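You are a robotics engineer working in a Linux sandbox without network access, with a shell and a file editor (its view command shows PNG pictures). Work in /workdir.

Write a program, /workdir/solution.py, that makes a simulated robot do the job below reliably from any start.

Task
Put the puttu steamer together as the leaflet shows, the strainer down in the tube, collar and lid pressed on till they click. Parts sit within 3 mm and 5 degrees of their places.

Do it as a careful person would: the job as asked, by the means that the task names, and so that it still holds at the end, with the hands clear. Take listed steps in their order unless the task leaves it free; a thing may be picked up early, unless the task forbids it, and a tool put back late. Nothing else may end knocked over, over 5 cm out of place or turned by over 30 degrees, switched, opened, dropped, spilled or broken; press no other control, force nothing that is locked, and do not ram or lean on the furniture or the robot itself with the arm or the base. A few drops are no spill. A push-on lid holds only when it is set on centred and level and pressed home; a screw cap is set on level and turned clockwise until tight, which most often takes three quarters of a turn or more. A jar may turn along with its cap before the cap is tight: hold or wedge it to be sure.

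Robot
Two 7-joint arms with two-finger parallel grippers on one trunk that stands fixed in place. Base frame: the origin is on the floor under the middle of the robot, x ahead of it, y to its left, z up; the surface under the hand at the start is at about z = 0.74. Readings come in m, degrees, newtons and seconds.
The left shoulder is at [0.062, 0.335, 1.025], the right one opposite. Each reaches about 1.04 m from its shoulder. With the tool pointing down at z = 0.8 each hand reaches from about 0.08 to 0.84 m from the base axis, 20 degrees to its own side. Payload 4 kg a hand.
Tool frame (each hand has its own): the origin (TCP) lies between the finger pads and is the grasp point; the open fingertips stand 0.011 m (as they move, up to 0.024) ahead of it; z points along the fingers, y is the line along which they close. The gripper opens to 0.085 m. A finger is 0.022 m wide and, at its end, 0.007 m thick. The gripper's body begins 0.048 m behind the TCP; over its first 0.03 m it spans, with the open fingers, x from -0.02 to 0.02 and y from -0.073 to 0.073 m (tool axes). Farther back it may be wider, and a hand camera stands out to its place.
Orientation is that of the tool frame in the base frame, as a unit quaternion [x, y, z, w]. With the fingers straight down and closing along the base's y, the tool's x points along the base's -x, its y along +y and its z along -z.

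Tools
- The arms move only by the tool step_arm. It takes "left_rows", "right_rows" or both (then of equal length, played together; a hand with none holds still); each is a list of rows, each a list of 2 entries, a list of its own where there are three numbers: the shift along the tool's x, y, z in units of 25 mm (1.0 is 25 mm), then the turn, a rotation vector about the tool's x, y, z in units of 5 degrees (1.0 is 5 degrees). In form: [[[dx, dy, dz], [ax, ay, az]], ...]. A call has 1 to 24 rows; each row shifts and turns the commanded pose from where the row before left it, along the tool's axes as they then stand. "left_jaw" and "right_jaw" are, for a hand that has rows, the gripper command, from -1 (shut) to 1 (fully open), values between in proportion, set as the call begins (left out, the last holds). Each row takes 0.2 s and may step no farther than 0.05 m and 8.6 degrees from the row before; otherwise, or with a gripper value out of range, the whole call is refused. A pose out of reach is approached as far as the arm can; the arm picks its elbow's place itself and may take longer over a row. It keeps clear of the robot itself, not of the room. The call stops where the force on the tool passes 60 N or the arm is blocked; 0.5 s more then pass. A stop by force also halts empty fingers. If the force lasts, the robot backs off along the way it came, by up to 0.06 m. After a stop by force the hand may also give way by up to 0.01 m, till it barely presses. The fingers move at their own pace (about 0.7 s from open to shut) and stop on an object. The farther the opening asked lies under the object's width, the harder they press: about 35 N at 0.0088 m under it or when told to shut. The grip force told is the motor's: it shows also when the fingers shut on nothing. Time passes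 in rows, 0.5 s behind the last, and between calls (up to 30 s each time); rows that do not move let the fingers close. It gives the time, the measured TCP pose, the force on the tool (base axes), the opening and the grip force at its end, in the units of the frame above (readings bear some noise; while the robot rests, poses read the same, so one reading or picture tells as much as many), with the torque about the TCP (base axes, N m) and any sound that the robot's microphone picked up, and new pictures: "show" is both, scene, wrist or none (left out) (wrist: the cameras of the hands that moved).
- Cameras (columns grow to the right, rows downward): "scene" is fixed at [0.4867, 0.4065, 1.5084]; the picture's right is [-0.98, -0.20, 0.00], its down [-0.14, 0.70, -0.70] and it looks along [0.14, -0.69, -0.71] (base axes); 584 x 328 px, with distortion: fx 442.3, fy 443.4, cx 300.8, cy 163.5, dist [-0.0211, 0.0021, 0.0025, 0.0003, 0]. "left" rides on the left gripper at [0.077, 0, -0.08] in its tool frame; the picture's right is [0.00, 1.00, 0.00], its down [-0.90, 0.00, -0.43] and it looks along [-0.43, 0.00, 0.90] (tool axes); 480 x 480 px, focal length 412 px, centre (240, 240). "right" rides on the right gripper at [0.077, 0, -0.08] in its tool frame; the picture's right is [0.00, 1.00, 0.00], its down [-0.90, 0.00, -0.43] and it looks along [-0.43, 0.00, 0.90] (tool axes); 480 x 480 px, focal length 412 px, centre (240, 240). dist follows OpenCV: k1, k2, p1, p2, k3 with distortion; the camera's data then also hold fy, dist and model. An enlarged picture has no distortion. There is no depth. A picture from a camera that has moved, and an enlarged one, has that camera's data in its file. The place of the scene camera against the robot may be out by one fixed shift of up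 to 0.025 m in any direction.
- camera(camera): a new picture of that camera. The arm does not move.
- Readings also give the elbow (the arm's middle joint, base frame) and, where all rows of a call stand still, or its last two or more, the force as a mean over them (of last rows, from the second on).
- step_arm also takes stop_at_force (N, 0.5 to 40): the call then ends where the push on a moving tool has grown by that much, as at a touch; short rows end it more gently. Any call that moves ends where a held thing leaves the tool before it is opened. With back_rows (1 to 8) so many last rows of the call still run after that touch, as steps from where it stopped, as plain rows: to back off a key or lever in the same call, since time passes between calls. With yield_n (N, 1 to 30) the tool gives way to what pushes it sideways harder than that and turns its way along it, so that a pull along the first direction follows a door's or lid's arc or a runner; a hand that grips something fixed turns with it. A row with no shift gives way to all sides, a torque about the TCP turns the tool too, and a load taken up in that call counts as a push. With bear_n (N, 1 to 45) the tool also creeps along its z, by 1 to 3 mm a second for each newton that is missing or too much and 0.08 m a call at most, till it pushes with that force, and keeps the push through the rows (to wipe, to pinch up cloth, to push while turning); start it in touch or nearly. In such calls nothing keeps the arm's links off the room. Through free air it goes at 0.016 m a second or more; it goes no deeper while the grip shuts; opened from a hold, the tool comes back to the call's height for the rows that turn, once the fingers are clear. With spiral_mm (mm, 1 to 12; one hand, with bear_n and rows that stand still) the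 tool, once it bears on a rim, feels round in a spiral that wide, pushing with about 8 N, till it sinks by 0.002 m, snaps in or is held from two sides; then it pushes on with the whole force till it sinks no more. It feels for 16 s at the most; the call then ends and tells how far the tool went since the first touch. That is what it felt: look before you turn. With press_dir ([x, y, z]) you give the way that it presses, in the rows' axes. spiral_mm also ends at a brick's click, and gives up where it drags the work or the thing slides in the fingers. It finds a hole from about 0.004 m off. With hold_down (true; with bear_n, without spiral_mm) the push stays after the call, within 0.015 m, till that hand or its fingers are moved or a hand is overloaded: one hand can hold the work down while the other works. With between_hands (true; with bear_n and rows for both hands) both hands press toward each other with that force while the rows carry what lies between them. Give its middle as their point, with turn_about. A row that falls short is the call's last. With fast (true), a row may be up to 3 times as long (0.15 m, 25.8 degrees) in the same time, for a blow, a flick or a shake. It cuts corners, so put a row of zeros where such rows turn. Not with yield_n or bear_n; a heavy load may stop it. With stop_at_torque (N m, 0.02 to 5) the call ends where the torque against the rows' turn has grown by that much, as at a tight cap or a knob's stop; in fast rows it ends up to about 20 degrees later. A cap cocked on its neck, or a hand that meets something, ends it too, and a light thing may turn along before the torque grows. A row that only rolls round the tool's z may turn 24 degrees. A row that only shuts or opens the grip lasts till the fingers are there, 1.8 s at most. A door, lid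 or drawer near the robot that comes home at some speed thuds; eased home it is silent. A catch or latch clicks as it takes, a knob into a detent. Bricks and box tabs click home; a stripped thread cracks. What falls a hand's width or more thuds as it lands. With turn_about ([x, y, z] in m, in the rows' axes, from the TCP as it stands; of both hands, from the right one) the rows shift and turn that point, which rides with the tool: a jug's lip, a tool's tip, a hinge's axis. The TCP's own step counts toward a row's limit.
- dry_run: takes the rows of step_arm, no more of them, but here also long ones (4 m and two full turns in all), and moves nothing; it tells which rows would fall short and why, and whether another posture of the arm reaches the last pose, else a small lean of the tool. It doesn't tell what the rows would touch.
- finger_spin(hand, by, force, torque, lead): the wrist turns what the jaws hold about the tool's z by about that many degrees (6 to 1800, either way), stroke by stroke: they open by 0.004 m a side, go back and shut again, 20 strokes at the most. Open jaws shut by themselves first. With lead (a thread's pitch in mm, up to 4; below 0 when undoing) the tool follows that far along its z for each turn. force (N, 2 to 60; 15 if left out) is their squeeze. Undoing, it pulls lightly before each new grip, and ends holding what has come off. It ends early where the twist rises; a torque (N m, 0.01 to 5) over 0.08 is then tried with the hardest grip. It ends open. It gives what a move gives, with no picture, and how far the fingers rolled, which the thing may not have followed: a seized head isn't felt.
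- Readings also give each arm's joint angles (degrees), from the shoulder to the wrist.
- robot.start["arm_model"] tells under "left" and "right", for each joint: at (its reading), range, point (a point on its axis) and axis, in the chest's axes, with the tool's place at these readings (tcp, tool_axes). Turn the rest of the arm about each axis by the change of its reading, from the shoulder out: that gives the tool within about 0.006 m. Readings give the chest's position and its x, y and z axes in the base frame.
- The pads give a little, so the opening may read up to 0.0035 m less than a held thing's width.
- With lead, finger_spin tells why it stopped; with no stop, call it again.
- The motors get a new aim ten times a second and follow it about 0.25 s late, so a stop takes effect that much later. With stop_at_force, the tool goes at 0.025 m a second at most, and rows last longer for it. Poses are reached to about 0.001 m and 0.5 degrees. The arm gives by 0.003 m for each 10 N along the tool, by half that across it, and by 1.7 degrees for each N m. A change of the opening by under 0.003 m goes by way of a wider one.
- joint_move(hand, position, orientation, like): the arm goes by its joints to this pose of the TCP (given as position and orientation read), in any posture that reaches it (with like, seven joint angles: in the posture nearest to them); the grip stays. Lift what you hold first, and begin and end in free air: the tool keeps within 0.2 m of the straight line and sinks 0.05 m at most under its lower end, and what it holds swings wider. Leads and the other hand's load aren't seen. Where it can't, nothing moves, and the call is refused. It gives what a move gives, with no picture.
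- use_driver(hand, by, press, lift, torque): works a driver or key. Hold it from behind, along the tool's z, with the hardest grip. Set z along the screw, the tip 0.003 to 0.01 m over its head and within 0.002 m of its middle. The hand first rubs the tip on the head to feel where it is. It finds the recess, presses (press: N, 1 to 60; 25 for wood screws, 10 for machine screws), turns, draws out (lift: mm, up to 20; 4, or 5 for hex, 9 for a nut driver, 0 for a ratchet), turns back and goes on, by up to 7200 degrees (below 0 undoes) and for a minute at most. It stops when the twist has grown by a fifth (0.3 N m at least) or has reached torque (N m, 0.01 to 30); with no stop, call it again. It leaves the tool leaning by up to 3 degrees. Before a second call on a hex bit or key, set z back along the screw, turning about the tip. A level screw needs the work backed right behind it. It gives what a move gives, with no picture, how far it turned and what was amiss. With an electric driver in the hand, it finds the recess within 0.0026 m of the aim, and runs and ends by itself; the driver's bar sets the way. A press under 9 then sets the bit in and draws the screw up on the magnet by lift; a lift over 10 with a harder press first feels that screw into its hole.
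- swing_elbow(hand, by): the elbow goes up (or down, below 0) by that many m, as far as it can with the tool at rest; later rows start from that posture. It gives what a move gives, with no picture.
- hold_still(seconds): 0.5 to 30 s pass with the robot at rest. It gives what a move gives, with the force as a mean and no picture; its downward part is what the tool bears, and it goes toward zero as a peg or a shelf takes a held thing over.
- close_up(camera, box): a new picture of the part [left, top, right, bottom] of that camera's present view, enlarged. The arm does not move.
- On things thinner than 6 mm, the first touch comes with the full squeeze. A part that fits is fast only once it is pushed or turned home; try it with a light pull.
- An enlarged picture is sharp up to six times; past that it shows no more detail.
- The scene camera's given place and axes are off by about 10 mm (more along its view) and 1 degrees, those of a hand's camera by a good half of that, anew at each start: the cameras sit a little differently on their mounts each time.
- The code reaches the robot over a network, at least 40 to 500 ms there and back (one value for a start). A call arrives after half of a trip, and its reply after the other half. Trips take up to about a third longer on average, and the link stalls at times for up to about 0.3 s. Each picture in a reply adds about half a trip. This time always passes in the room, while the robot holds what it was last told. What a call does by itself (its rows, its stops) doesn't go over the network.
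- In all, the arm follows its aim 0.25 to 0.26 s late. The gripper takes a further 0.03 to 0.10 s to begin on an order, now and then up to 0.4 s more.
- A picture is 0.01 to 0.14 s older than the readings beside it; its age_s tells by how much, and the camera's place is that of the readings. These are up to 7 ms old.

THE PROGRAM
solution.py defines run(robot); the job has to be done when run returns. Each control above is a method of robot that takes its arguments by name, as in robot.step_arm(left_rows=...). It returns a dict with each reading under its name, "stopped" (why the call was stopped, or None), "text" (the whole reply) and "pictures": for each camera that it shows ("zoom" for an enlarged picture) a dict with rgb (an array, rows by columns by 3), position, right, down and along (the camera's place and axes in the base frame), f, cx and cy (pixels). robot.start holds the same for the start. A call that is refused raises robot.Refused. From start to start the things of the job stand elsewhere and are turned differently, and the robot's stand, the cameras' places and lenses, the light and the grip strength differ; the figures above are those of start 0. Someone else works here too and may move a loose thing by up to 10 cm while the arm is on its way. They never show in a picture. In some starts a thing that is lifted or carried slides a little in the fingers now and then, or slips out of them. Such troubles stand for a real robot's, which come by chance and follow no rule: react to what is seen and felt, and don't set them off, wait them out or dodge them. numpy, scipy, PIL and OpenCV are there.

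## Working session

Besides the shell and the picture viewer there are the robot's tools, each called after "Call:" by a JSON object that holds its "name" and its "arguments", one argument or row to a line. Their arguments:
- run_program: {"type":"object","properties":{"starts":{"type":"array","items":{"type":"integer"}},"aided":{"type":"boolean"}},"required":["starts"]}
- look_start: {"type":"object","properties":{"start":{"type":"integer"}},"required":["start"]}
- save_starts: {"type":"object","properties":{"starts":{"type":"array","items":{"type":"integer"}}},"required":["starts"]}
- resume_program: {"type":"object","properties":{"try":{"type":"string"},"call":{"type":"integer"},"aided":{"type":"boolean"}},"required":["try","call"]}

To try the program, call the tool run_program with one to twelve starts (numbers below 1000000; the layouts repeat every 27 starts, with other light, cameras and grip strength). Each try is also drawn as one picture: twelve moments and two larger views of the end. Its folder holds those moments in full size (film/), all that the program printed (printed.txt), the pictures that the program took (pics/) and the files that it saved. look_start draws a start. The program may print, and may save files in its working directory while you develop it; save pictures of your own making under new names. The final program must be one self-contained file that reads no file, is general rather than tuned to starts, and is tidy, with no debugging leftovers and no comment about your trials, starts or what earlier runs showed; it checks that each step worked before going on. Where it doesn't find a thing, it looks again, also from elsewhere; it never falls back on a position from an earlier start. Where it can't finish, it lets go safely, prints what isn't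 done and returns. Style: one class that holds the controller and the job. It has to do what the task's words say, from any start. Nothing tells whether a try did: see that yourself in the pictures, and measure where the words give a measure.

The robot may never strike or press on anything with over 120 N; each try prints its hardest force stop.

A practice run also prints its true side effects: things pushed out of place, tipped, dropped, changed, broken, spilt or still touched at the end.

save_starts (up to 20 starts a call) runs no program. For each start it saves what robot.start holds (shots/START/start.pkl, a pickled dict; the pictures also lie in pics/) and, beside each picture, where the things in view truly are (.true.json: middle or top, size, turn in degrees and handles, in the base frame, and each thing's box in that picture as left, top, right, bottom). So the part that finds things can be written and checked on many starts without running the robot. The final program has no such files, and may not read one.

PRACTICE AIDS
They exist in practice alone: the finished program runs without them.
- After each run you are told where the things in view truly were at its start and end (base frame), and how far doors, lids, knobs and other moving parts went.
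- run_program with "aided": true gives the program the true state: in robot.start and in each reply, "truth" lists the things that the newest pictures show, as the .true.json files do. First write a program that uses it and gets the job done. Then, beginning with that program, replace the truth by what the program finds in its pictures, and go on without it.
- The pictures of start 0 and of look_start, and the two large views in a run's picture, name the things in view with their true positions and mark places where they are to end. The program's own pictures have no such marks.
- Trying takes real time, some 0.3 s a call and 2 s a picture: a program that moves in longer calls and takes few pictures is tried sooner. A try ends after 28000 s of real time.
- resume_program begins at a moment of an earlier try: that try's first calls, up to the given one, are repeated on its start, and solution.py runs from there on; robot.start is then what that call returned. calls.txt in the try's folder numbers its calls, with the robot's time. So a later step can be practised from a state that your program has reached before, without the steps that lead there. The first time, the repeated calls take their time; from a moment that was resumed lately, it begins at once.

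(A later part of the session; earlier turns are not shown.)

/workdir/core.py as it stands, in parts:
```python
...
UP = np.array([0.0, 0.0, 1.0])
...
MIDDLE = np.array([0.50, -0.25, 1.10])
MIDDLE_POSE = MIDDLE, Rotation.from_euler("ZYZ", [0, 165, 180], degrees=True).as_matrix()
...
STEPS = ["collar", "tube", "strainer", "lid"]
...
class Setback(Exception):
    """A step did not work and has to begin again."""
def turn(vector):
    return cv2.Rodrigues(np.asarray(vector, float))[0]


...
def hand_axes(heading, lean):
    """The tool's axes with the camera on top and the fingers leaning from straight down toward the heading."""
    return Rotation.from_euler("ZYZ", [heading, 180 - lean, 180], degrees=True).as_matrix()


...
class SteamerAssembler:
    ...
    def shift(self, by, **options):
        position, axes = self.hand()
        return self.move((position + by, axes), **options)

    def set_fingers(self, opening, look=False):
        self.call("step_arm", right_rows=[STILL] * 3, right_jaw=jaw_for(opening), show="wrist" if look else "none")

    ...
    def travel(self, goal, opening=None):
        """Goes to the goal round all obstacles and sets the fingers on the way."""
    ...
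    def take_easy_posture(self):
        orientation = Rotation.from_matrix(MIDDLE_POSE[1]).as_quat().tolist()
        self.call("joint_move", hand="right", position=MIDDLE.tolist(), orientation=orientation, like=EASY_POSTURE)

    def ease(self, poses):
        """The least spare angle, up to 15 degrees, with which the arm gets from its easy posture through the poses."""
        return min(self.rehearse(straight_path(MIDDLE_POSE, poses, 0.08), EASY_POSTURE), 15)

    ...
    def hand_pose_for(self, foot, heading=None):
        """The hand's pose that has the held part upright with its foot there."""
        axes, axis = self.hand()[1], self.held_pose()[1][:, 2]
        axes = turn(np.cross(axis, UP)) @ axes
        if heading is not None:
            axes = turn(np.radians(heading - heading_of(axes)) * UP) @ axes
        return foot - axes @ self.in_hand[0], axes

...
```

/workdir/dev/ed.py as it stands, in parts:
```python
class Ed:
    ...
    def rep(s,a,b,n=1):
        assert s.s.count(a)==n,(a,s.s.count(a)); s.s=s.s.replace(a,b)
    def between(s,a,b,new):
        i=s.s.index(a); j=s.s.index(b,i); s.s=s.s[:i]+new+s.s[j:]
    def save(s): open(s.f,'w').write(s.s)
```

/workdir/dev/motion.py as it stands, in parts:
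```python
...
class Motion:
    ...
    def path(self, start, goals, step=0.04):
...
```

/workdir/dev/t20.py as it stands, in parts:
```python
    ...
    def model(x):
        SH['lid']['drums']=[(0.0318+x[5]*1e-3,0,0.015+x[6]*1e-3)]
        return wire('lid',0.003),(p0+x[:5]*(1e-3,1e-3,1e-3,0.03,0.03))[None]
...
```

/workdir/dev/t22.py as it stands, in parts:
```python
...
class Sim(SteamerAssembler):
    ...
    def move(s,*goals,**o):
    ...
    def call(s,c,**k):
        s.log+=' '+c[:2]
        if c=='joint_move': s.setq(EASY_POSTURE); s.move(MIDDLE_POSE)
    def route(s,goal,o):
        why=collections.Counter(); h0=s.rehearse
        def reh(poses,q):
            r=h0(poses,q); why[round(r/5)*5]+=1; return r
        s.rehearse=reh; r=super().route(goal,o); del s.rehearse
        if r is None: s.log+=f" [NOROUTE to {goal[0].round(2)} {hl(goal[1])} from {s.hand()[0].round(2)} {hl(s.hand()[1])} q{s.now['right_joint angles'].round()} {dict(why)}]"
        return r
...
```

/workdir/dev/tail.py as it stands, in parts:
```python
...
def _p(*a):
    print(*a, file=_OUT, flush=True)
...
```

```bash
cd /workdir && cat mk.sh mkx.sh dev/tail.py dev/exp4.py dev/sum.py dev/ed.py; cat dev/t22.py; cat dev/t10.py
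```

```text
#!/bin/bash
cd /workdir; cat core.py dev/tail.py > solution.py; python3 -m py_compile solution.py
#!/bin/bash
cd /workdir; python3 - "$1" <<'EOT'
import sys
open('solution.py','w').write(open('core.py').read()+open('dev/tail.py').read().replace('#EXTRA#',open(sys.argv[1]).read()))
EOT
python3 -m py_compile solution.py


# ======== development logging (not part of the final program) ========
import pickle as _pickle, time as _time, traceback as _tb, functools as _ft
_LOG, _TRUE, _OUT = [], {}, open("dev.txt", "w")
_KEYS = {"steamer pot": "pot", "steamer tube": "tube", "strainer": "strainer", "rubber collar": "collar", "steamer lid": "lid"}
np.set_printoptions(precision=1, suppress=True, linewidth=200)
def _p(*a):
    print(*a, file=_OUT, flush=True)
def _truth(r):
    for t in r.get("truth") or []:
        for k, n in _KEYS.items():
            if t["name"].endswith(k): _TRUE[n] = dict(t, t=r.get("t"))
def _cmp(name, pose):
    t = _TRUE.get(name)
    s = f"foot {pose[0] * 1000} tilt {tilt_of(pose[1]):.1f}"
    if not t: return s
    c = np.array(t["centre"], float)
    if name == "pot": c -= Rotation.from_euler("z", t["yaw"], degrees=True).apply([0.018, 0.0385, 0])
    return s + f" | err {(pose[0] + pose[1][:, 2] * height_of(name) / 2 - c) * 1000} tt {t['tilt']}"
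_STD = ("t", "stopped", "text", "pictures", "truth", "chest position", "chest axes", "right joints allow a turn about the tool's z of", "left joints allow a turn about the tool's z of")
class _Spy:
    def __init__(s, robot): s._r = robot; s.start = robot.start; s.Refused = robot.Refused; s.n = 0; _truth(robot.start); _LOG.append(dict(tag="start", reply=dict(robot.start), truth=dict(_TRUE), pic=robot.start["pictures"].get("right")))
    def __getattr__(s, name):
        def f(**k):
            r = getattr(s._r, name)(**k); s.n += 1; _truth(r)
            _LOG.append(dict(tag=f"{name[:4]}", args=k, reply=dict(r), truth=dict(_TRUE), pic=next(iter(r["pictures"].values()), None)))
            kk = " ".join(f"{a.replace('right_', '').replace('stop_at_force', 'saf')}={len(b) if a.endswith('rows') else np.round(b, 2).tolist() if isinstance(b, (list, float)) else b}" for a, b in k.items() if a not in ("hand", "show", "like", "orientation"))
            extra = [l[:150] for l in r["text"].split("\n") if l and not l.startswith(("left_", "right_", "t:", "chest", "truth", "right joints allow", "left joints allow", "stops so far", "stopped"))]
            if "right_position" in r:
                st = r["stopped"] or ""
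                st = "touch" + st[14:17] if "changed by as much" in st else st[:170]
                _p(f"[{s.n}] t={r['t']} {name.replace('step_arm', '')} {kk} p={np.array(r['right_position']) * 1000} F={np.array(r['right_force'])} w={r['right_width'] * 1000:.1f}", "STOP " + st if st else "", *extra)
            return r
        return f
def _wrap(name, after):
    if not hasattr(SteamerAssembler, name): return
    g = getattr(SteamerAssembler, name)
    def h(self, *a, **k):
        t0 = _time.process_time(); r = g(self, *a, **k)
        _p("    ", name, after(self, r, *a), f"({_time.process_time() - t0:.1f}s)" if _time.process_time() - t0 > 1 else ""); return r
    setattr(SteamerAssembler, name, h)
_last = {}
_fit0 = fit
def fit(*a, **k):
    r = _fit0(*a, **k); _last[r["name"]] = r; return r
_wrap("survey", lambda s, r: f"mount {s.mount_error[:3] * 1000} {np.degrees(s.mount_error[3:]).round(2).tolist()} counter {s.counter:.4f} wall {s.wall:.3f} handle {np.degrees(np.arctan2(s.handle[1], s.handle[0])):.0f}\n" + "\n".join(f"        {n} " + _cmp(n, (p, LEVEL)) for n, p in s.places.items()))
_wrap("plan", lambda s, r, n, *a: f"{n} heading {heading_of(r[0]):.0f} lean {180 - tilt_of(r[0]):.0f} slant {np.degrees(np.arccos(r[1][2])):.0f} set {r[2]:.0f}")
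_wrap("locate", lambda s, r, n, *a: f"{n} None" if r == np.inf else f"{n} off {r * 1000:.1f} " + _cmp(n, (s.places[n], LEVEL)))
_m = lambda n: f" m {(_last[n]['merits'] * 100).astype(int)} sh {(_last[n]['shown'] * 100).astype(int)}"
_wrap("check_hold", lambda s, r, *a: f"{s.in_hand[0] * 1000} " + _cmp(s.held, s.held_pose()) + _m(s.held))
_wrap("travel", lambda s, r, *a: f"q={np.round(s.now['right_joint angles'])} elbow y {s.now['right_elbow'][1]}")
_wrap("inspect", lambda s, r, n: f"{n} " + ("None" if r is None else f"d={r[0] * 1000} tilt {r[1]:.1f} " + _cmp(n, (s.places[n], LEVEL))) + f" clicks {s.clicks}" + _m(n))
_wrap("lower_in", lambda s, r, n: f"{n} short {r * 1000:.1f}")
_wrap("press_on", lambda s, r, n, f: f"{n} force {f}")
_wrap("holds_fast", lambda s, r, n: f"{n} {r}")
_wrap("upward_force", lambda s, r: f"{r}")
_wrap("route", lambda s, r, *a: "None" if r is None else " ".join(str(np.round(w[0] * 1000).astype(int)) for w in r))
_wrap("search_steamer", lambda s, r, n: f"{n} " + _cmp(n, (s.places[n], LEVEL)))
_wrap("search_counter", lambda s, r, n: f"{n} yaw {np.degrees(r[3]):.0f} clutter {len(s.clutter)} " + _cmp(n, pose_of(n, r)))
_hl = lambda a: f"heading {heading_of(a):.0f} lean {np.degrees(np.arctan2(a[2, 0], -a[2, 2])):.0f}"
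_wrap("plan_lift", lambda s, r, n, *a: f"{n} {r[0][0] * 1000} {_hl(r[0][1])} back {r[1]}")
_wrap("plan_landing", lambda s, r, *a: "None" if r is None else f"{r[0] * 1000} {_hl(r[1])} tilt {tilt_of(r[1] @ s.in_hand[1]):.0f}")
_bs0 = best_state
def best_state(*a):
    r = _bs0(*a); _p("     best_state", a[1], len(a[0]), len(a[2]), r[0][:3] * 1000, np.degrees(r[0][3:]), f"{r[1]:.2f}"); return r
_print = print
def print(*a, **k):
    if "file" not in k: _p("PRINT", *a)
    _print(*a, **k)
_self = []
_wrap("get_ready", lambda s, r: _self.append(s))
#EXTRA#
_run0 = run
def run(robot):
    try:
        _run0(_Spy(robot))
    except Exception:
        _p(_tb.format_exc()); print(_tb.format_exc()[-200:])

    finally:
        _p("END", {n: (t["centre"], t["tilt"]) for n, t in _TRUE.items()})
        _pickle.dump(_LOG, open("log.pkl", "wb"))
def _assemble(s):
    s.get_ready(); s.survey()
    rng = np.random.default_rng(int(s.places["pot"][0] * 1e5))
    for name, h, tilt in (("lid", 0.16, 70), ("collar", 0.14, 75), ("strainer", 0.05, 18), ("tube", 0.04, 26)):
        try:
            s.take(name)
            foot = s.places[name] + h * UP
            foot[:2] += 0.25 * (np.array([0.48, -0.28]) - foot[:2])
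            for _ in range(10):
                p, a = s.hand_pose_for(foot)
                d = rng.uniform(0, 6.28)
                goal = (p, turn(np.radians(tilt) * np.array([np.cos(d), np.sin(d), 0])) @ a)
                if s.ease([goal]) > 8 and s.route(goal, 0.085): break
            s.travel(goal)
            s.held = None; s.set_fingers(0.085); s.places.pop(name); s.shift(0.05 * UP)
        except Setback as e:
            print(e); s.held = None
    _p("LOOK")
    for (x, y, z), heading, lean in LOOKOUTS + MORE_LOOKOUTS:
        s.travel((np.array([x, y, z]), hand_axes(heading, lean)), 0.085); s.look()
    _p("CLOSE")
    for name in STEPS:
        c = np.array(_TRUE[name]["centre"]); c[2] = 0.88
        try: s.travel((c - (0.02, 0, 0), hand_axes(rng.uniform(-60, 60), 12)), 0.085); s.look(); _p("CLOSEUP", name)
        except Setback as e: print(e)
SteamerAssembler.assemble = _assemble
import sys,glob,re,ast,numpy as np
# one line per run: outcome from truth + notable events
for d in sorted(glob.glob(f'/workdir/runs/{sys.argv[1]}_start*'),key=lambda x:int(x.split('start')[1])):
    try: T=open(d+'/dev.txt').read().split('\n')
    except FileNotFoundError: continue
    ev=[]; n=0
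    for l in T:
        m=re.match(r'\[(\d+)\]',l)
        if m: n=m.group(1)
        if 'heard:' in l: ev.append(f"{n}:{l.split('heard: ')[1]}")
        if l.startswith('PRINT'): ev.append(f"{n}:!{l[6:60]}")
        if 'Error' in l: ev.append(l[:60])
        w=l.split()
        if w[:1]==['plan']: ev.append('|'+w[1][:3].upper()+f"{w[3]}/{w[5]}")
        if w[:1]==['locate'] and (w[2]=='None' or float(w[3])>3): ev.append(f"{n}:loc-{w[1][:3]}-{w[2] if w[2]=='None' else w[3]}")
        if w[:1]==['lower_in']: ev.append(f"in{w[3]}")
        if w[:1]==['press_on']: ev.append(f"press{w[3]}")
        if w[:1]==['holds_fast']: ev.append(f"pull{w[2]}")
        if w[:1]==['inspect'] and w[2]=='None': ev.append(f"{n}:unseen")
        if w[:1]==['search']: ev.append(f"{n}:search")
        if 'saf=9' in l: ev.append('push')
        if w[:1]==['is_home'] and w[2]=='False': ev.append(f"{n}:nothome(c{w[4]})")
    e=[l for l in T if l.startswith('END')]; ok='?'
    if e:
        E=ast.literal_eval(e[0][4:]); Z=dict(collar=.850,tube=.922,strainer=.927,lid=1.005)
        ok='OK ' if all(k in E and abs(E[k][0][2]-z)<.0021 and E[k][1]<3 and np.hypot(*np.subtract(E[k][0][:2],E['collar'][0][:2]))<.0031 for k,z in Z.items()) else 'BAD'
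    print(d.split('start')[1],ok,' '.join(ev))
class Ed:
    def __init__(s,f='/workdir/core.py'): s.f=f; s.s=open(f).read()
    def rep(s,a,b,n=1):
        assert s.s.count(a)==n,(a,s.s.count(a)); s.s=s.s.replace(a,b)
    def between(s,a,b,new):
        i=s.s.index(a); j=s.s.index(b,i); s.s=s.s[:i]+new+s.s[j:]
    def save(s): open(s.f,'w').write(s.s)
from off import *
from lying import CASES
import time,core,os,collections
# kinematic stand-in: run stand_up without the simulator
class Sim(SteamerAssembler):
    def setq(s,q):
        p,a,pv,_=s.forward(np.array(q,float)); s.view=None; s.sag=np.zeros(3)
        s.now={'right_position':p,'right_orientation':Rotation.from_matrix(a).as_quat(),'right_joint angles':np.array(q,float),'right_width':s.w}
    def move(s,*goals,**o):
        q=s.now['right_joint angles']
        if 'right_jaw' in o: s.w=(o['right_jaw']+1)/2*FULL_OPENING
        for position,axes in straight_path(s.hand(),goals,0.03):
            for _ in range(20):
                p,a,pv,h=s.forward(q); e=np.r_[position-p,0.3*cv2.Rodrigues(axes@a.T)[0].ravel()]
                if e@e<1e-8: break
                J=np.r_[np.cross(h,p-pv).T,0.3*h.T]; q=q+np.degrees(J.T@np.linalg.solve(J@J.T+1e-4*np.eye(6),e))
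        s.setq(q); return False
    def call(s,c,**k):
        s.log+=' '+c[:2]
        if c=='joint_move': s.setq(EASY_POSTURE); s.move(MIDDLE_POSE)
    def route(s,goal,o):
        why=collections.Counter(); h0=s.rehearse
        def reh(poses,q):
            r=h0(poses,q); why[round(r/5)*5]+=1; return r
        s.rehearse=reh; r=super().route(goal,o); del s.rehearse
        if r is None: s.log+=f" [NOROUTE to {goal[0].round(2)} {hl(goal[1])} from {s.hand()[0].round(2)} {hl(s.hand()[1])} q{s.now['right_joint angles'].round()} {dict(why)}]"
        return r
    def look(s): return None
    def blank_things(s,*a): return None
    def set_fingers(s,o,look=False): s.w=s.now['right_width']=max(o,s.pw)
    def plan_lift(s,*a):
        r=super().plan_lift(*a); s.log+=' lift '+hl(r[0][1]); return r
    def plan_landing(s,upright):
        r=s.landed=super().plan_landing(upright); s.log+=' none' if r is None else f' land{"" if upright else "-LYING"} {hl(r[1])} t{tilt_of(r[1]@s.in_hand[1]):.0f} @{r[0][:2].round(2)}'; return r
hl=lambda a:f"h{heading_of(a):.0f} l{np.degrees(np.arctan2(a[2,0],-a[2,2])):.0f}"
def scene(run,idx):
    f=f'/tmp/scene_{run}.pkl'
    if not os.path.exists(f):
        L,s=surveyed(run); T=L[-1]['truth']; V=[view(s,L,i) for i in idx if L[i]['pic'] is not None]; out={}
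        for n in STEPS:
            t=T[n]; c=np.array(t['centre'])
            if t['tilt']<5: s.places[n]=c-UP*height_of(n)/2
            else: s.places.pop(n,None)
        V=[s.blank_things(v,None,s.counter) for v in V]
        for n in STEPS:
            if T[n]['tilt']>5:
                try: out[n]=s.state_on_counter(V,n)
                except Setback: continue
        for n,st in out.items():
            for v in V: blank_part(v,n,pose_of(n,st))
        pickle.dump((L[0]['reply'],s.places,s.handle,s.wall,s.find_clutter(V),out),open(f,'wb'))
    return pickle.load(open(f,'rb'))
def trial(sc,n,st,places):
    r=Rb(); r.start=sc[0]; s=Sim(r); s.places=dict(places); s.handle,s.wall,s.clutter=sc[2:5]; s.w=0.085; s.pw=PARTS[n]['across'][0]; s.log=''
    s.setq(EASY_POSTURE); s.move((MIDDLE,hand_axes(0,15))); t0=time.time(); bs=core.best_state; core.best_state=lambda v,n,x:(x[0],1)
    try:
        cur=st
        for k in range(3):
            s.stand_up(n,cur); ok=n in s.places; s.go_to_middle()
            if ok: break
            f,a=s.landed[0]+s.landed[1]@s.in_hand[0],s.landed[1]@s.in_hand[1]
            cur=np.r_[(f+a[:,2]*height_of(n)/2)[:2],st[2],np.arctan2(a[1,2],a[0,2]),st[4]]; s.log+=f' => yaw{np.degrees(cur[3])%360:.0f}'
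    except Setback as e: s.log+=' !'+str(e); ok=False
    core.best_state=bs
    return ok,f"{n} {st[:2].round(2)} yaw{np.degrees(st[3])%360:.0f} t{np.degrees(st[4]):.0f}{s.log} {time.time()-t0:.0f}s"
if __name__=='__main__':
  S={run:scene(run,idx) for run,idx,_ in CASES}
  if len(sys.argv)<2:
    for run,sc in S.items():
        for n,st in sc[5].items(): print(run,*trial(sc,n,st,sc[1]),flush=True)
  else:
    rng=np.random.default_rng(int(sys.argv[2])); n=sys.argv[1]; oks=[]
    while len(oks)<int(sys.argv[3]):
        sc=list(S.values())[rng.integers(6)]; pot=sc[1]['pot']
        places={'pot':pot,**{m:pot+PARTS[m]['seat']*UP for m in STEPS[:STEPS.index(n)]}}
        t,z=PARTS[n]['rests'][-1]
        st=np.array([rng.uniform(0.38,0.78),rng.uniform(sc[3],pot[1]) if n in('lid','collar') else rng.uniform(pot[1]-0.05,0.1),0.74+z,rng.uniform(0,6.28),np.radians(t)])
        r=Rb(); r.start=sc[0]; s=Sim(r); s.places=places; s.handle,s.wall,s.clutter=sc[2:5]
        pts=np.r_[part_balls(n,pose_of(n,st))[:,:3],st[None,:3]]
        if distances(pts,s.obstacles()).min()<0 or pts[:,1].min()<s.wall: continue
        ok,log=trial(sc,n,st,places); oks.append(ok); print(ok,f'pot{pot[:2].round(2)} w{sc[3]:.2f}',log,flush=True)
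    print(np.mean(oks))
from off import *
import time,json,pickle
# plan every layout from the true places
for i in range(27):
    r=Rb(); r.start=pickle.load(open(f'/workdir/shots/{i}/start.pkl','rb')); s=SteamerAssembler(r); th={}
    for c in ['scene','left','right']:
        for t in json.load(open(f'/workdir/shots/{i}/pics/000_{c}.true.json'))['things']: th[t['name']]=t
    for k,n in {"steamer pot": "pot", "steamer tube": "tube", "strainer": "strainer", "rubber collar": "collar", "steamer lid": "lid"}.items():
        t=[t for m,t in th.items() if m.endswith(k)]
        if not t: continue
        t=t[0]; c=np.array(t['centre']); c[2]=.74
        if n=='pot': c-=turn(np.radians(t['yaw'])*UP)@(.018,.0385,0); s.handle=turn(np.radians(t['yaw']+55)*UP)[:,0]
        s.places[n]=c
    st=[t for m,t in th.items() if m.endswith('ball stem')]
    s.wall=(st[0]['centre'][1] if st else .068)-.568+.012
    o=f'{i:2d}'; t0=time.time()
    for n in STEPS:
        if n in s.places:
            try: a,b,h=s.plan(n); o+=f" | {n[:3]} h{heading_of(a):4.0f} l{180-tilt_of(a):2.0f} s{np.degrees(np.arccos(b[2])):2.0f} set{h:4.0f}"
            except Setback as e: o+=' | FAIL '+n
        s.places[n]=s.seat_of(n); s.done.append(n)
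    print(o,f'{time.time()-t0:.1f}s')
```

```bash
cd /workdir && cp core.py dev/core_019a.py && cat > /tmp/e1.py <<'EOF'
import sys; sys.path.insert(0,'/workdir/dev')
from ed import Ed
e=Ed()
e.rep('''        """Follows the poses as the arm would; gives the least spare angle, or none if it fails or meets something."""
        spare, angles, forearms = np.inf, np.array(angles, float), []
''','''        """Follows the poses as the arm would; gives the least angle left to a joint that nears its limit, 0 if it fails."""
        spare, angles, forearms = np.inf, np.array(angles, float), []
        at_first = abs(angles[:, None] - self.limits)
''')
e.rep('''            spare = min(spare, (angles - self.limits[:, 0]).min(), (self.limits[:, 1] - angles).min(), angles[3] - 12)
''','''            left = (angles[:, None] - self.limits) * (1, -1)
            spare = left[left < at_first - 4].min(initial=spare)
''')
e.rep('''        self.model_angles, self.limits = np.array(model["at"]), np.array(model["range"])
''','''        self.model_angles, self.limits = np.array(model["at"]), np.array(model["range"], float)
        self.limits[3, 0] = LEAST_ELBOW_BEND
''')
e.rep('''EASY_POSTURE = [45, 10, 45, 90, -6, 68, 0]
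''','''EASY_POSTURE = [45, 10, 45, 90, -6, 68, 0]
LEAST_ELBOW_BEND = 12
''')
e.save()
EOF
python3 /tmp/e1.py && cd dev && export OMP_NUM_THREADS=1 && (timeout 500 python3 t10.py > /tmp/t10.txt 2>&1 &) ; cd /workdir/dev; OMP_NUM_THREADS=1 timeout 500 python3 t22.py 2>&1 | cut -c1-420; cat /tmp/t10.txt
```

```text
017_start41 False collar [ 0.62 -0.3 ] yaw0 t180 lift h-15 l60 land h0 l-45 t75 @[ 0.41 -0.25] [NOROUTE to [ 0.5  -0.25  1.1 ] h0 l15 from [ 0.41 -0.25  0.86] h0 l-45 q[  32.   60.   46.   79.  151. -103. -159.] {-15: 72, -5: 180, 0: 114, -25: 36, -30: 36, -10: 24, -40: 24, -50: 18}] sw [NOROUTE to [ 0.5  -0.25  1.1 ] h0 l15 from [ 0.41 -0.25  0.86] h0 l-45 q[  32.   60.   46.   79.  151. -103. -159.] {-15: 72, -5: 1
017_start41 True tube [0.62 0.01] yaw191 t90 lift h11 l50 land h-30 l-40 t0 @[0.4  0.05] jo 4s
017_start41 True strainer [ 0.47 -0.17] yaw227 t99 lift h-133 l-35 land h0 l60 t4 @[0.44 0.05] jo 5s
017_start41 True lid [ 0.62 -0.38] yaw304 t133 lift h-56 l0 none land-LYING h0 l0 t133 @[ 0.39 -0.1 ] jo => yaw360 lift h-0 l-40 land h0 l60 t33 @[0.44 0.05] jo 10s
017_start42 True tube [0.64 0.02] yaw179 t90 lift h-1 l0 none land-LYING h0 l0 t90 @[0.39 0.  ] jo => yaw180 lift h-0 l45 land h-45 l-45 t0 @[0.4  0.05] jo 6s
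017_start42 True strainer [0.41 0.04] yaw90 t99 lift h90 l-40 land h-15 l60 t1 @[0.39 0.01] jo 4s
017_start53 True tube [0.55 0.03] yaw157 t90 lift h-23 l60 land h0 l-30 t0 @[ 0.4  -0.35] jo 3s
017_start29 True lid [ 0.64 -0.5 ] yaw39 t133 lift h69 l-35 land h-15 l60 t46 @[0.39 0.06] jo 5s
015_start9 True lid [ 0.54 -0.45] yaw109 t133 lift h94 l-40 land h-15 l60 t35 @[0.39 0.  ] jo 5s
015_start11 True strainer [0.64 0.06] yaw80 t99 lift h80 l10 none land-LYING h105 l10 t99 @[ 0.41 -0.03] jo => yaw105 lift h-75 l60 land h0 l-40 t1 @[ 0.41 -0.35] jo 10s
```

```bash
cd /workdir && cat > /tmp/e1.py <<'EOF'
import sys; sys.path.insert(0,'/workdir/dev')
from ed import Ed
e=Ed()
e.between('''        waypoints = self.route(MIDDLE_POSE, self.now["right_width"])
        if waypoints is None:
            self.call("swing_elbow"''','''    def take_easy_posture''','''        for _ in range(2):
            for heading in (0, 40, -40):
                waypoints = self.route((MIDDLE, hand_axes(heading, 15)), self.now["right_width"])
                if waypoints:
                    self.move(*waypoints, look=False)
                    return self.take_easy_posture()
            self.call("swing_elbow", hand="right", by=0.15)
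        raise Setback("the arm has no free way")

''')
e.save()
EOF
python3 /tmp/e1.py; cat /tmp/t10.txt; cd dev; export OMP_NUM_THREADS=1; (timeout 400 python3 t22.py tube 1 10 > /tmp/tube.txt 2>&1 &); timeout 400 python3 t22.py collar 1 10 2>&1 | cut -c1-420; sleep 5; cut -c1-420 /tmp/tube.txt; cat /tmp/t10.txt
```

```text
True pot[ 0.58 -0.2 ] w-0.49 collar [ 0.76 -0.45] yaw341 t180 lift h116 l-15 none land-LYING h-30 l-15 t180 @[ 0.4  -0.35] jo => yaw89 lift h-1 l-45 land h-15 l65 t70 @[0.39 0.05] jo 13s
True pot[ 0.6  -0.24] w-0.54 collar [ 0.5  -0.41] yaw298 t180 lift h118 l-45 land h-15 l65 t70 @[0.39 0.05] jo 6s
True pot[ 0.58 -0.2 ] w-0.49 collar [ 0.6 -0.4] yaw284 t180 lift h-46 l60 land h-15 l-45 t75 @[ 0.41 -0.35] jo 10s
True pot[ 0.68 -0.17] w-0.49 collar [ 0.56 -0.44] yaw145 t180 lift h70 l-45 land h-15 l65 t70 @[0.39 0.  ] jo 5s
True pot[ 0.56 -0.16] w-0.49 collar [ 0.46 -0.4 ] yaw270 t180 lift h15 l-45 land h-15 l65 t70 @[0.39 0.01] jo 6s
True pot[ 0.56 -0.16] w-0.49 collar [ 0.67 -0.31] yaw100 t180 lift h-5 l60 land h0 l-45 t75 @[ 0.41 -0.35] jo 10s
True pot[ 0.6  -0.18] w-0.49 collar [ 0.4  -0.33] yaw165 t180 lift h-15 l-45 land h-15 l65 t70 @[0.39 0.01] jo 9s
True pot[ 0.56 -0.18] w-0.49 collar [ 0.4  -0.29] yaw307 t180 lift h-23 l-45 land h-15 l65 t70 @[0.39 0.  ] jo 9s
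True pot[ 0.6  -0.18] w-0.49 collar [ 0.7  -0.43] yaw29 t180 lift h119 l-45 land h-15 l65 t70 @[0.39 0.01] jo 10s
True pot[ 0.56 -0.16] w-0.49 collar [ 0.72 -0.2 ] yaw170 t180 lift h110 l-45 land h-15 l65 t70 @[0.39 0.01] jo 11s
1.0
True pot[ 0.68 -0.17] w-0.49 tube [0.57 0.09] yaw346 t90 lift h-14 l-15 none land-LYING h45 l-15 t90 @[ 0.38 -0.27] jo => yaw45 lift h45 l-45 land h0 l45 t0 @[0.39 0.  ] jo 12s
True pot[ 0.56 -0.16] w-0.49 tube [ 0.67 -0.04] yaw100 t90 lift h-80 l20 none land-LYING h0 l20 t90 @[0.41 0.  ] jo => yaw180 lift h-0 l45 land h30 l-45 t0 @[ 0.4  -0.34] jo 13s
True pot[ 0.6  -0.18] w-0.49 tube [ 0.4  -0.06] yaw165 t90 lift h-15 l45 land h30 l-45 t0 @[ 0.4  -0.34] jo 5s
True pot[ 0.56 -0.18] w-0.49 tube [ 0.4  -0.02] yaw307 t90 lift h-53 l-30 land h-15 l60 t0 @[0.39 0.  ] jo 6s
True pot[ 0.56 -0.16] w-0.49 tube [ 0.71 -0.12] yaw77 t90 lift h77 l0 land h-30 l90 t0 @[0.4  0.01] jo 16s
True pot[ 0.56 -0.18] w-0.49 tube [0.48 0.02] yaw76 t90 lift h76 l-30 land h-15 l60 t0 @[0.39 0.  ] jo 7s
True pot[ 0.56 -0.18] w-0.49 tube [0.41 0.04] yaw59 t90 lift h59 l-30 land h-15 l60 t0 @[0.39 0.  ] jo 8s
True pot[ 0.6  -0.18] w-0.49 tube [ 0.67 -0.02] yaw155 t90 lift h-25 l30 none land-LYING h0 l30 t90 @[0.43 0.  ] jo => yaw180 lift h-0 l45 land h30 l-45 t0 @[ 0.4  -0.34] jo 12s
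True pot[ 0.68 -0.17] w-0.49 tube [ 0.46 -0.13] yaw113 t90 lift h-67 l50 land h-30 l-40 t0 @[0.4  0.05] jo 7s
True pot[ 0.68 -0.17] w-0.49 tube [ 0.51 -0.03] yaw350 t90 lift h-10 l-30 land h0 l60 t0 @[0.44 0.05] jo 3s
1.0
```

```bash
cd /workdir && cat /tmp/t10.txt; pgrep -af t10; cat > dev/exp6.py <<'EOF'
_fm0 = SteamerAssembler.find_mouth
_dropped = []
def _fm(s, name, heading):
    rng = np.random.default_rng(int(s.robot.start["right_joint angles"][0] * 1e4) % 99991 + int(abs(s.mount_error[0]) * 1e7))
    if name in WHICH and name not in _dropped:
        _dropped.append(name)
        h, tilt = dict(lid=(0.16, 70), collar=(0.14, 75), strainer=(0.05, 18), tube=(0.04, 26))[name]
        foot = s.places[name] + h * UP
        foot[:2] += 0.25 * (np.array([0.48, -0.28]) - foot[:2])
        for _ in range(10):
            p, a = s.hand_pose_for(foot)
            d = rng.uniform(0, 6.28)
            goal = (p, turn(np.radians(tilt) * np.array([np.cos(d), np.sin(d), 0])) @ a)
            if s.ease([goal]) > 8 and s.route(goal, 0.085): break
        s.travel(goal)
        _p("DROP", name)
        s.set_fingers(0.085); held = s.held; s.held = None; s.shift(0.06 * UP); s.held = held; s.set_fingers(0)
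    return _fm0(s, name, heading)
SteamerAssembler.find_mouth = _fm
WHICH = STEPS
EOF
python3 - <<'EOF'
import re
s=open('/workdir/dev/sum.py').read()
s=s.replace("""        if w[:1]==['search']: ev.append(f"{n}:search")
""","""        if w[:1]==['search_steamer']: ev.append(f"{n}:search")
        if w[:1]==['DROP']: ev.append(f"{n}:DROP")
        if w[:1]==['search_counter']: ev.append(f"{n}:comb(t{w[w.index('tilt')+1]})")
        if w[:1]==['plan_lift']: ev.append(f"lift{w[w.index('heading')+1]}/{w[w.index('lean')+1]}")
        if w[:1]==['plan_landing']: ev.append("landNone" if w[1]=='None' else f"land{w[w.index('heading')+1]}/{w[w.index('lean')+1]}t{w[w.index('tilt')+1]}")
""")
open('/workdir/dev/sum.py','w').write(s)
EOF
./mkx.sh dev/exp6.py
```

```text
4932 timeout 500 python3 t10.py
```

Call:
{"name": "run_program", "arguments": {
  "starts": [1,2,3,4],
  "aided": true
}}

```text
start 1: the program ran to its end; ended at 636 s after 165 calls; force stops 0; side effects: none; picture: runs/019_start1/film.png
truly, at the start (base frame, m): round-bellied steamer pot middle [0.622, -0.192, 0.795], turned -91.0 degrees; steamer tube middle [0.441, -0.133, 0.817], turned -59.0 degrees; long-stemmed strainer middle [0.551, -0.018, 0.801], turned 158.0 degrees; red rubber collar middle [0.732, -0.413, 0.752], turned -4.0 degrees; black-knobbed steamer lid middle [0.561, -0.349, 0.759], turned 57.0 degrees; brass ball stem middle [0.574, 0.068, 0.779], turned 90.0 degrees; flat brass ring middle [0.554, 0.158, 0.747], turned -90.0 degrees; cotton wick middle [0.699, 0.076, 0.761], turned -129.0 degrees; cotton wick middle [0.699, 0.124, 0.761], turned -176.0 degrees; cotton wick middle [0.749, 0.076, 0.761], turned 59.0 degrees; tall vase stem middle [0.594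, 0.248, 0.785], turned 90.0 degrees; cotton wick middle [0.699, 0.172, 0.761], turned 137.0 degrees; cotton wick middle [0.749, 0.124, 0.761], turned 12.0 degrees; steel wick tray middle [0.724, 0.148, 0.744], turned -90.0 degrees; cotton wick middle [0.749, 0.172, 0.761], turned -35.0 degrees; cotton wick middle [0.699, 0.22, 0.761], turned 90.0 degrees
truly, at the end (base frame, m): round-bellied steamer pot middle [0.621, -0.192, 0.795], turned -91.0 degrees; steamer tube middle [0.582, -0.171, 0.922], turned -34.0 degrees; long-stemmed strainer middle [0.583, -0.171, 0.927], turned 99.0 degrees; red rubber collar middle [0.582, -0.172, 0.85], turned 159.0 degrees; black-knobbed steamer lid middle [0.582, -0.171, 1.005], turned 74.0 degrees; pointed brass finial middle [0.529, 0.343, 0.772], turned 90.0 degrees; tall vase stem middle [0.594, 0.248, 0.785], turned 90.0 degrees; brass bell collar middle [0.544, 0.503, 0.75], turned -90.0 degrees; brass lamp foot middle [0.654, 0.373, 0.778], turned 90.0 degrees; flat brass ring middle [0.554, 0.158, 0.747], turned -90.0 degrees; cotton wick middle [0.699, 0.22, 0.761], turned 90.0 degrees; cotton wick middle [0.699, 0.172, 0.761], turned 137.0 degrees; brass ball stem middle [0.574, 0.068, 0.779], turned 90.0 degrees; cotton wick middle [0.749, 0.22, 0.761], turned -82.0 degrees
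the collar slipped out of the fingers
the tube slipped out of the fingers
the strainer slipped out of the fingers
the arm has no free way

start 2: the program ran to its end; ended at 782 s after 164 calls; force stops 0; side effects: none; picture: runs/019_start2/film.png
truly, at the start (base frame, m): round-bellied steamer pot middle [0.635, -0.259, 0.795], turned -89.0 degrees; steamer tube middle [0.623, -0.058, 0.817], turned 82.0 degrees; long-stemmed strainer middle [0.528, -0.081, 0.801], turned 125.0 degrees; red rubber collar middle [0.484, -0.434, 0.752], turned -57.0 degrees; black-knobbed steamer lid middle [0.704, -0.414, 0.759], turned 37.0 degrees; brass ball stem middle [0.624, 0.018, 0.779], turned 90.0 degrees; flat brass ring middle [0.604, 0.108, 0.747], turned -90.0 degrees; tall vase stem middle [0.644, 0.198, 0.785], turned 90.0 degrees; cotton wick middle [0.749, 0.074, 0.761], turned -176.0 degrees; cotton wick middle [0.749, 0.026, 0.761], turned -129.0 degrees; cotton wick middle [0.749, 0.122, 0.761], turned 137.0 degrees; pointed brass finial middle [0.579, 0.293, 0.772], turned 90.0 degrees; cotton wick middle [0.749, 0.17, 0.761], turned 90.0 degrees; steel wick tray middle [0.774, 0.098, 0.744], turned -90.0 degrees; cotton wick middle [0.799, 0.074, 0.761], turned 12.0 degrees; cotton wick middle [0.799, 0.026, 0.761], turned 59.0 degrees
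truly, at the end (base frame, m): round-bellied steamer pot middle [0.636, -0.26, 0.795], turned -89.0 degrees; steamer tube middle [0.658, -0.151, 0.769], turned 65.0 degrees; long-stemmed strainer middle [0.539, -0.143, 0.756], turned -1.0 degrees; red rubber collar middle [0.596, -0.241, 0.85], turned 128.0 degrees; black-knobbed steamer lid middle [0.704, -0.414, 0.759], turned 37.0 degrees; pointed brass finial middle [0.579, 0.293, 0.772], turned 90.0 degrees; tall vase stem middle [0.644, 0.198, 0.785], turned 90.0 degrees; brass lamp foot middle [0.704, 0.323, 0.778], turned 90.0 degrees; flat brass ring middle [0.604, 0.108, 0.747], turned -90.0 degrees
the collar slipped out of the fingers
the tube slipped out of the fingers
the tube was not found
the tube was not found
the tube was not found
the tube was not found
the tube was not found
the tube was not found
the tube was not found
the tube was not found
the tube was not found
giving up on the tube
not done: tube, strainer, lid

start 3: the program ran to its end; ended at 712 s after 132 calls; force stops 0; side effects: puttu collar on the floor; picture: runs/019_start3/film.png
truly, at the start (base frame, m): round-bellied steamer pot middle [0.683, -0.287, 0.795], turned -87.0 degrees; steamer tube middle [0.763, -0.127, 0.817], turned -113.0 degrees; long-stemmed strainer middle [0.5, -0.179, 0.801], turned 60.0 degrees; red rubber collar middle [0.458, -0.392, 0.752], turned -7.0 degrees; black-knobbed steamer lid middle [0.612, -0.443, 0.759], turned 174.0 degrees; brass ball stem middle [0.624, -0.032, 0.779], turned 90.0 degrees; flat brass ring middle [0.604, 0.058, 0.747], turned -90.0 degrees; tall vase stem middle [0.644, 0.148, 0.785], turned 90.0 degrees; pointed brass finial middle [0.579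, 0.243, 0.772], turned 90.0 degrees
truly, at the end (base frame, m): round-bellied steamer pot middle [0.683, -0.287, 0.795], turned -87.0 degrees; steamer tube middle [0.763, -0.127, 0.817], turned -113.0 degrees; long-stemmed strainer middle [0.5, -0.179, 0.801], turned 60.0 degrees; red rubber collar middle [-0.175, -0.229, 0.012], turned 146.0 degrees; black-knobbed steamer lid middle [0.612, -0.443, 0.759], turned 174.0 degrees; pointed brass finial middle [0.579, 0.243, 0.772], turned 90.0 degrees; brass bell collar middle [0.594, 0.403, 0.75], turned -90.0 degrees; brass lamp foot middle [0.704, 0.273, 0.778], turned 90.0 degrees; three-cup oil dish middle [0.607, 0.558, 0.754], turned -90.0 degrees; tall vase stem middle [0.644, 0.148, 0.785], turned 90.0 degrees; five-cup oil dish middle [0.753, 0.468, 0.754], turned -90.0 degrees
the collar slipped out of the fingers
the collar was not found
the collar was not found
the collar was not found
the collar was not found
the collar was not found
the collar was not found
the collar was not found
the collar was not found
the collar was not found
giving up on the collar
not done: collar, tube, strainer, lid

start 4: the program ran to its end; ended at 479 s after 139 calls; force stops 0; side effects: none; picture: runs/019_start4/film.png
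truly, at the start (base frame, m): round-bellied steamer pot middle [0.681, -0.191, 0.795], turned -94.0 degrees; steamer tube middle [0.758, -0.038, 0.817], turned -3.0 degrees; long-stemmed strainer middle [0.671, -0.02, 0.801], turned -148.0 degrees; red rubber collar middle [0.477, -0.289, 0.752], turned 53.0 degrees; black-knobbed steamer lid middle [0.723, -0.37, 0.759], turned -15.0 degrees; brass ball stem middle [0.674, 0.068, 0.779], turned 90.0 degrees; flat brass ring middle [0.654, 0.158, 0.747], turned -90.0 degrees; tall vase stem middle [0.694, 0.248, 0.785], turned 90.0 degrees
truly, at the end (base frame, m): round-bellied steamer pot middle [0.681, -0.191, 0.795], turned -94.0 degrees; steamer tube middle [0.643, -0.168, 0.922], turned 23.0 degrees; long-stemmed strainer middle [0.642, -0.169, 0.927], turned -133.0 degrees; red rubber collar middle [0.643, -0.169, 0.85], turned 69.0 degrees; black-knobbed steamer lid middle [0.643, -0.168, 1.005], turned -18.0 degrees; pointed brass finial middle [0.629, 0.343, 0.772], turned 90.0 degrees; tall vase stem middle [0.694, 0.248, 0.785], turned 90.0 degrees; brass bell collar middle [0.644, 0.503, 0.75], turned -90.0 degrees; brass lamp foot middle [0.754, 0.373, 0.778], turned 90.0 degrees; flat brass ring middle [0.654, 0.158, 0.747], turned -90.0 degrees
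the arm has no free way
the tube slipped out of the fingers
the arm has no free way
the lid slipped out of the fingers
```

```bash
cd /workdir; python3 dev/sum.py 019; cat /tmp/t10.txt; cat dev/seg.sh; grep -n "best_state\|PRINT\|DROP\|search_counter" runs/019_start2/dev.txt | head -30 | cut -c1-200
```

```text
1 OK  |COL-45/20 19:DROP 20:thud 22:!the collar slipped out of the fingers 23:unseen 34:comb(t0.0) |COL0/10 45:snap in-0.7 |TUB0/10 53:!the tube slipped out of the fingers 54:unseen 65:comb(t0.0) |TUB0/10 push in0.5 |STR0/10 83:DROP 86:!the strainer slipped out of the fingers 87:unseen 98:comb(t99.0) lift55/10 landNone land90/10t99 118:comb(t99.0) lift90/-40 land-15/60t1 |STR0/10 in-1.3 |LID0/10 148:!the arm has no free way land0/10t1 |LID0/10 161:pop 162:snap, snap in-2.2
2 BAD |COL0/10 19:DROP 20:thud 22:!the collar slipped out of the fingers 23:unseen 34:comb(t0.0) |COL0/10 44:snap in-0.8 |TUB0/10 52:DROP 55:!the tube slipped out of the fingers 56:unseen 67:!the tube was not found 68:unseen 79:!the tube was not found 80:unseen 91:!the tube was not found 92:unseen 103:!the tube was not found 104:unseen 115:!the tube was not found 116:unseen 127:!the tube was not found 128:unseen 139:!the tube was not found 140:unseen 151:!the tube was not found 152:unseen 163:!the tube was not found 163:!giving up on the tube 164:!not done: tube, strainer, lid
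3 BAD |COL0/10 20:DROP 21:thud, thud 22:thud, thud 23:!the collar slipped out of the fingers 24:unseen 35:!the collar was not found 36:unseen 47:!the collar was not found 48:unseen 59:!the collar was not found 60:unseen 71:!the collar was not found 72:unseen 83:!the collar was not found 84:unseen 95:!the collar was not found 96:unseen 107:!the collar was not found 108:unseen 119:!the collar was not found 120:unseen 131:!the collar was not found 131:!giving up on the collar 132:!not done: collar, tube, strainer, lid
4 OK  |COL0/10 20:!the arm has no free way land0/10t1 |COL0/10 33:snap in-0.5 |TUB0/15 41:DROP 44:!the tube slipped out of the fingers 45:unseen 56:comb(t0.0) |TUB0/10 59:loc-tub-None in-0.0 |STR0/10 75:!the arm has no free way land0/10t1 |STR0/10 in-1.4 |LID0/10 100:DROP 101:thud 103:!the lid slipped out of the fingers 104:unseen 115:comb(t133.0) lift-39/60 land-30/-45t28 |LID-45/10 125:loc-lid-10.9 |LID0/5 135:pop 136:snap in0.8 137:snap
 0 | col h -30 l20 s 0 set  16 | tub h   0 l10 s 0 set  16 | str h   0 l10 s 0 set  16 | lid h  45 l10 s 0 set  16 8.7s
 1 | col h -45 l20 s 0 set  16 | tub h   0 l10 s 0 set  16 | str h   0 l10 s 0 set  16 | lid h   0 l10 s 0 set  16 10.6s
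 2 | col h   0 l10 s 0 set   9 | tub h   0 l10 s 0 set   9 | str h   0 l10 s 0 set   9 | lid h   0 l10 s 0 set   9 10.1s
 3 | col h   0 l10 s 0 set   6 | tub h   0 l10 s10 set   6 | str h   0 l10 s 0 set   6 | lid h   0 l10 s 0 set   6 10.9s
 4 | col h   0 l10 s 0 set  16 | tub h   0 l15 s15 set  16 | str h   0 l10 s 0 set  16 | lid h   0 l10 s 0 set  16 10.9s
 5 | col h  75 l10 s 0 set  19 | tub h  15 l15 s 0 set  19 | str h   0 l10 s 0 set  19 | lid h   0 l10 s 0 set  19 9.5s
 6 | col h   0 l10 s 0 set  10 | tub h   0 l10 s 0 set  10 | str h   0 l10 s 0 set  10 | lid h   0 l10 s 0 set  10 8.1s
 7 | col h   0 l10 s 0 set  11 | tub h   0 l10 s 0 set  11 | str h   0 l10 s 0 set  11 | lid h -30 l15 s 0 set  11 9.1s
 8 | col h  30 l10 s 0 set   4 | tub h   0 l10 s 0 set   4 | str h   0 l10 s 0 set   4 | lid h -15 l10 s10 set   4 9.2s
 9 | col h-120 l10 s 0 set  15 | tub h   0 l10 s 0 set  15 | str h   0 l10 s 0 set  15 | lid h   0 l10 s 0 set  15 7.9s
10 | col h   0 l10 s 0 set  17 | tub h   0 l10 s 0 set  17 | str h   0 l10 s 0 set  17 | lid h   0 l10 s 0 set  17 8.5s
11 | col h -75 l10 s 0 set  17 | tub h   0 l10 s 0 set  17 | str h   0 l10 s 0 set  17 | lid h   0 l10 s 0 set  17 10.3s
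12 | col h -90 l10 s 0 set  16 | tub h   0 l10 s 0 set  16 | str h   0 l10 s 0 set  16 | lid h   0 l10 s 0 set  16 14.3s
13 | col h -60 l10 s 0 set  21 | tub h   0 l10 s 0 set  21 | str h   0 l10 s 0 set  21 | lid h   0 l10 s 0 set  21 15.4s
14 | col h   0 l10 s 0 set  15 | tub h  15 l10 s10 set  15 | str h   0 l15 s 0 set  15 | lid h -30 l20 s 0 set  15 14.2s
15 | col h   0 l10 s 0 set  19 | tub h   0 l10 s 0 set  19 | str h   0 l10 s 0 set  19 | lid h   0 l10 s 0 set  19 15.5s
16 | col h -60 l10 s 0 set  12 | tub h   0 l10 s 0 set  12 | str h   0 l10 s 0 set  12 | lid h   0 l10 s 0 set  12 17.9s
17 | col h   0 l10 s 0 set  17 | tub h   0 l10 s 0 set  17 | str h   0 l10 s 0 set  17 | lid h   0 l10 s 0 set  17 13.3s
18 | col h  30 l10 s 0 set  22 | tub h   0 l10 s 0 set  22 | str h -15 l10 s 0 set  22 | lid h   0 l10 s 0 set  22 8.4s
19 | col h   0 l10 s 0 set  10 | tub h   0 l10 s 0 set  10 | str h   0 l10 s 0 set  10 | lid h   0 l10 s 0 set  10 8.8s
20 | col h   0 l10 s 0 set  15 | tub h   0 l10 s 0 set  15 | str h   0 l10 s 0 set  15 | lid h -15 l10 s 0 set  15 8.8s
21 | col h   0 l10 s 0 set  14 | tub h   0 l10 s 0 set  14 | str h   0 l10 s 0 set  14 | lid h   0 l10 s 0 set  14 8.9s
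22 | col h   0 l10 s 0 set  11 | tub h   0 l10 s 0 set  11 | str h   0 l15 s 0 set  11 | lid h  15 l20 s 0 set  11 10.6s
23 | col h   0 l10 s 0 set  18 | tub h  15 l10 s 0 set  18 | str h   0 l10 s 0 set  18 | lid h -30 l25 s 0 set  18 9.7s
24 | col h -45 l10 s 0 set  20 | tub h   0 l10 s 0 set  20 | str h   0 l10 s 0 set  20 | lid h   0 l10 s 0 set  20 10.0s
25 | col h   0 l10 s 0 set  18 | tub h   0 l10 s 0 set  18 | str h   0 l10 s 0 set  18 | lid h   0 l10 s 0 set  18 10.0s
26 | col h -45 l10 s 0 set  14 | tub h   0 l10 s 0 set  14 | str h   0 l10 s 0 set  14 | lid h   0 l10 s 0 set  14 10.0s
#!/bin/bash
# seg.sh run from to : log lines of calls from..to
awk -v a=$2 -v b=$3 '/^\[/{n=substr($1,2)+0} n>=a&&n<=b' /workdir/runs/$1/dev.txt | sed 's/check_hold/hold/; s/  */ /g; s/\[ /[/g; s/ \]/]/g; s/rows=/r/' | cut -c1-${4:-150}
37:DROP collar
41:PRINT the collar slipped out of the fingers
85:     best_state collar 9 128 [ 484.  -404.4  751.7] [0. 0.] 0.65
86:     search_counter collar yaw 0 clutter 652 foot [ 484.  -404.4  739.7] tilt 0.0 | err [ 2.   0.6 -0.3] tt 0 (7.6s)
134:DROP tube
138:PRINT the tube slipped out of the fingers
182:     best_state tube 9 149389 [ 838.7 -358.   817. ] [0. 0.] 0.33
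183:PRINT the tube was not found
227:     best_state tube 9 149389 [ 822.5 -385.5  768.5] [77.2 90. ] 0.35
228:PRINT the tube was not found
272:     best_state tube 9 149389 [ 822.5 -385.5  768.5] [77.2 90. ] 0.35
273:PRINT the tube was not found
317:     best_state tube 9 149389 [ 822.5 -385.5  768.5] [77.2 90. ] 0.34
318:PRINT the tube was not found
362:     best_state tube 9 149389 [ 822.5 -385.5  768.5] [77.2 90. ] 0.34
363:PRINT the tube was not found
407:     best_state tube 9 149389 [ 822.5 -385.5  768.5] [77.2 90. ] 0.34
408:PRINT the tube was not found
452:     best_state tube 9 149389 [ 822.5 -385.5  768.5] [77.2 90. ] 0.35
453:PRINT the tube was not found
497:     best_state tube 9 149389 [ 822.5 -385.5  768.5] [77.2 90. ] 0.34
498:PRINT the tube was not found
542:     best_state tube 9 149389 [ 822.5 -385.5  768.5] [77.2 90. ] 0.35
543:PRINT the tube was not found
544:PRINT giving up on the tube
548:PRINT not done: tube, strainer, lid
```

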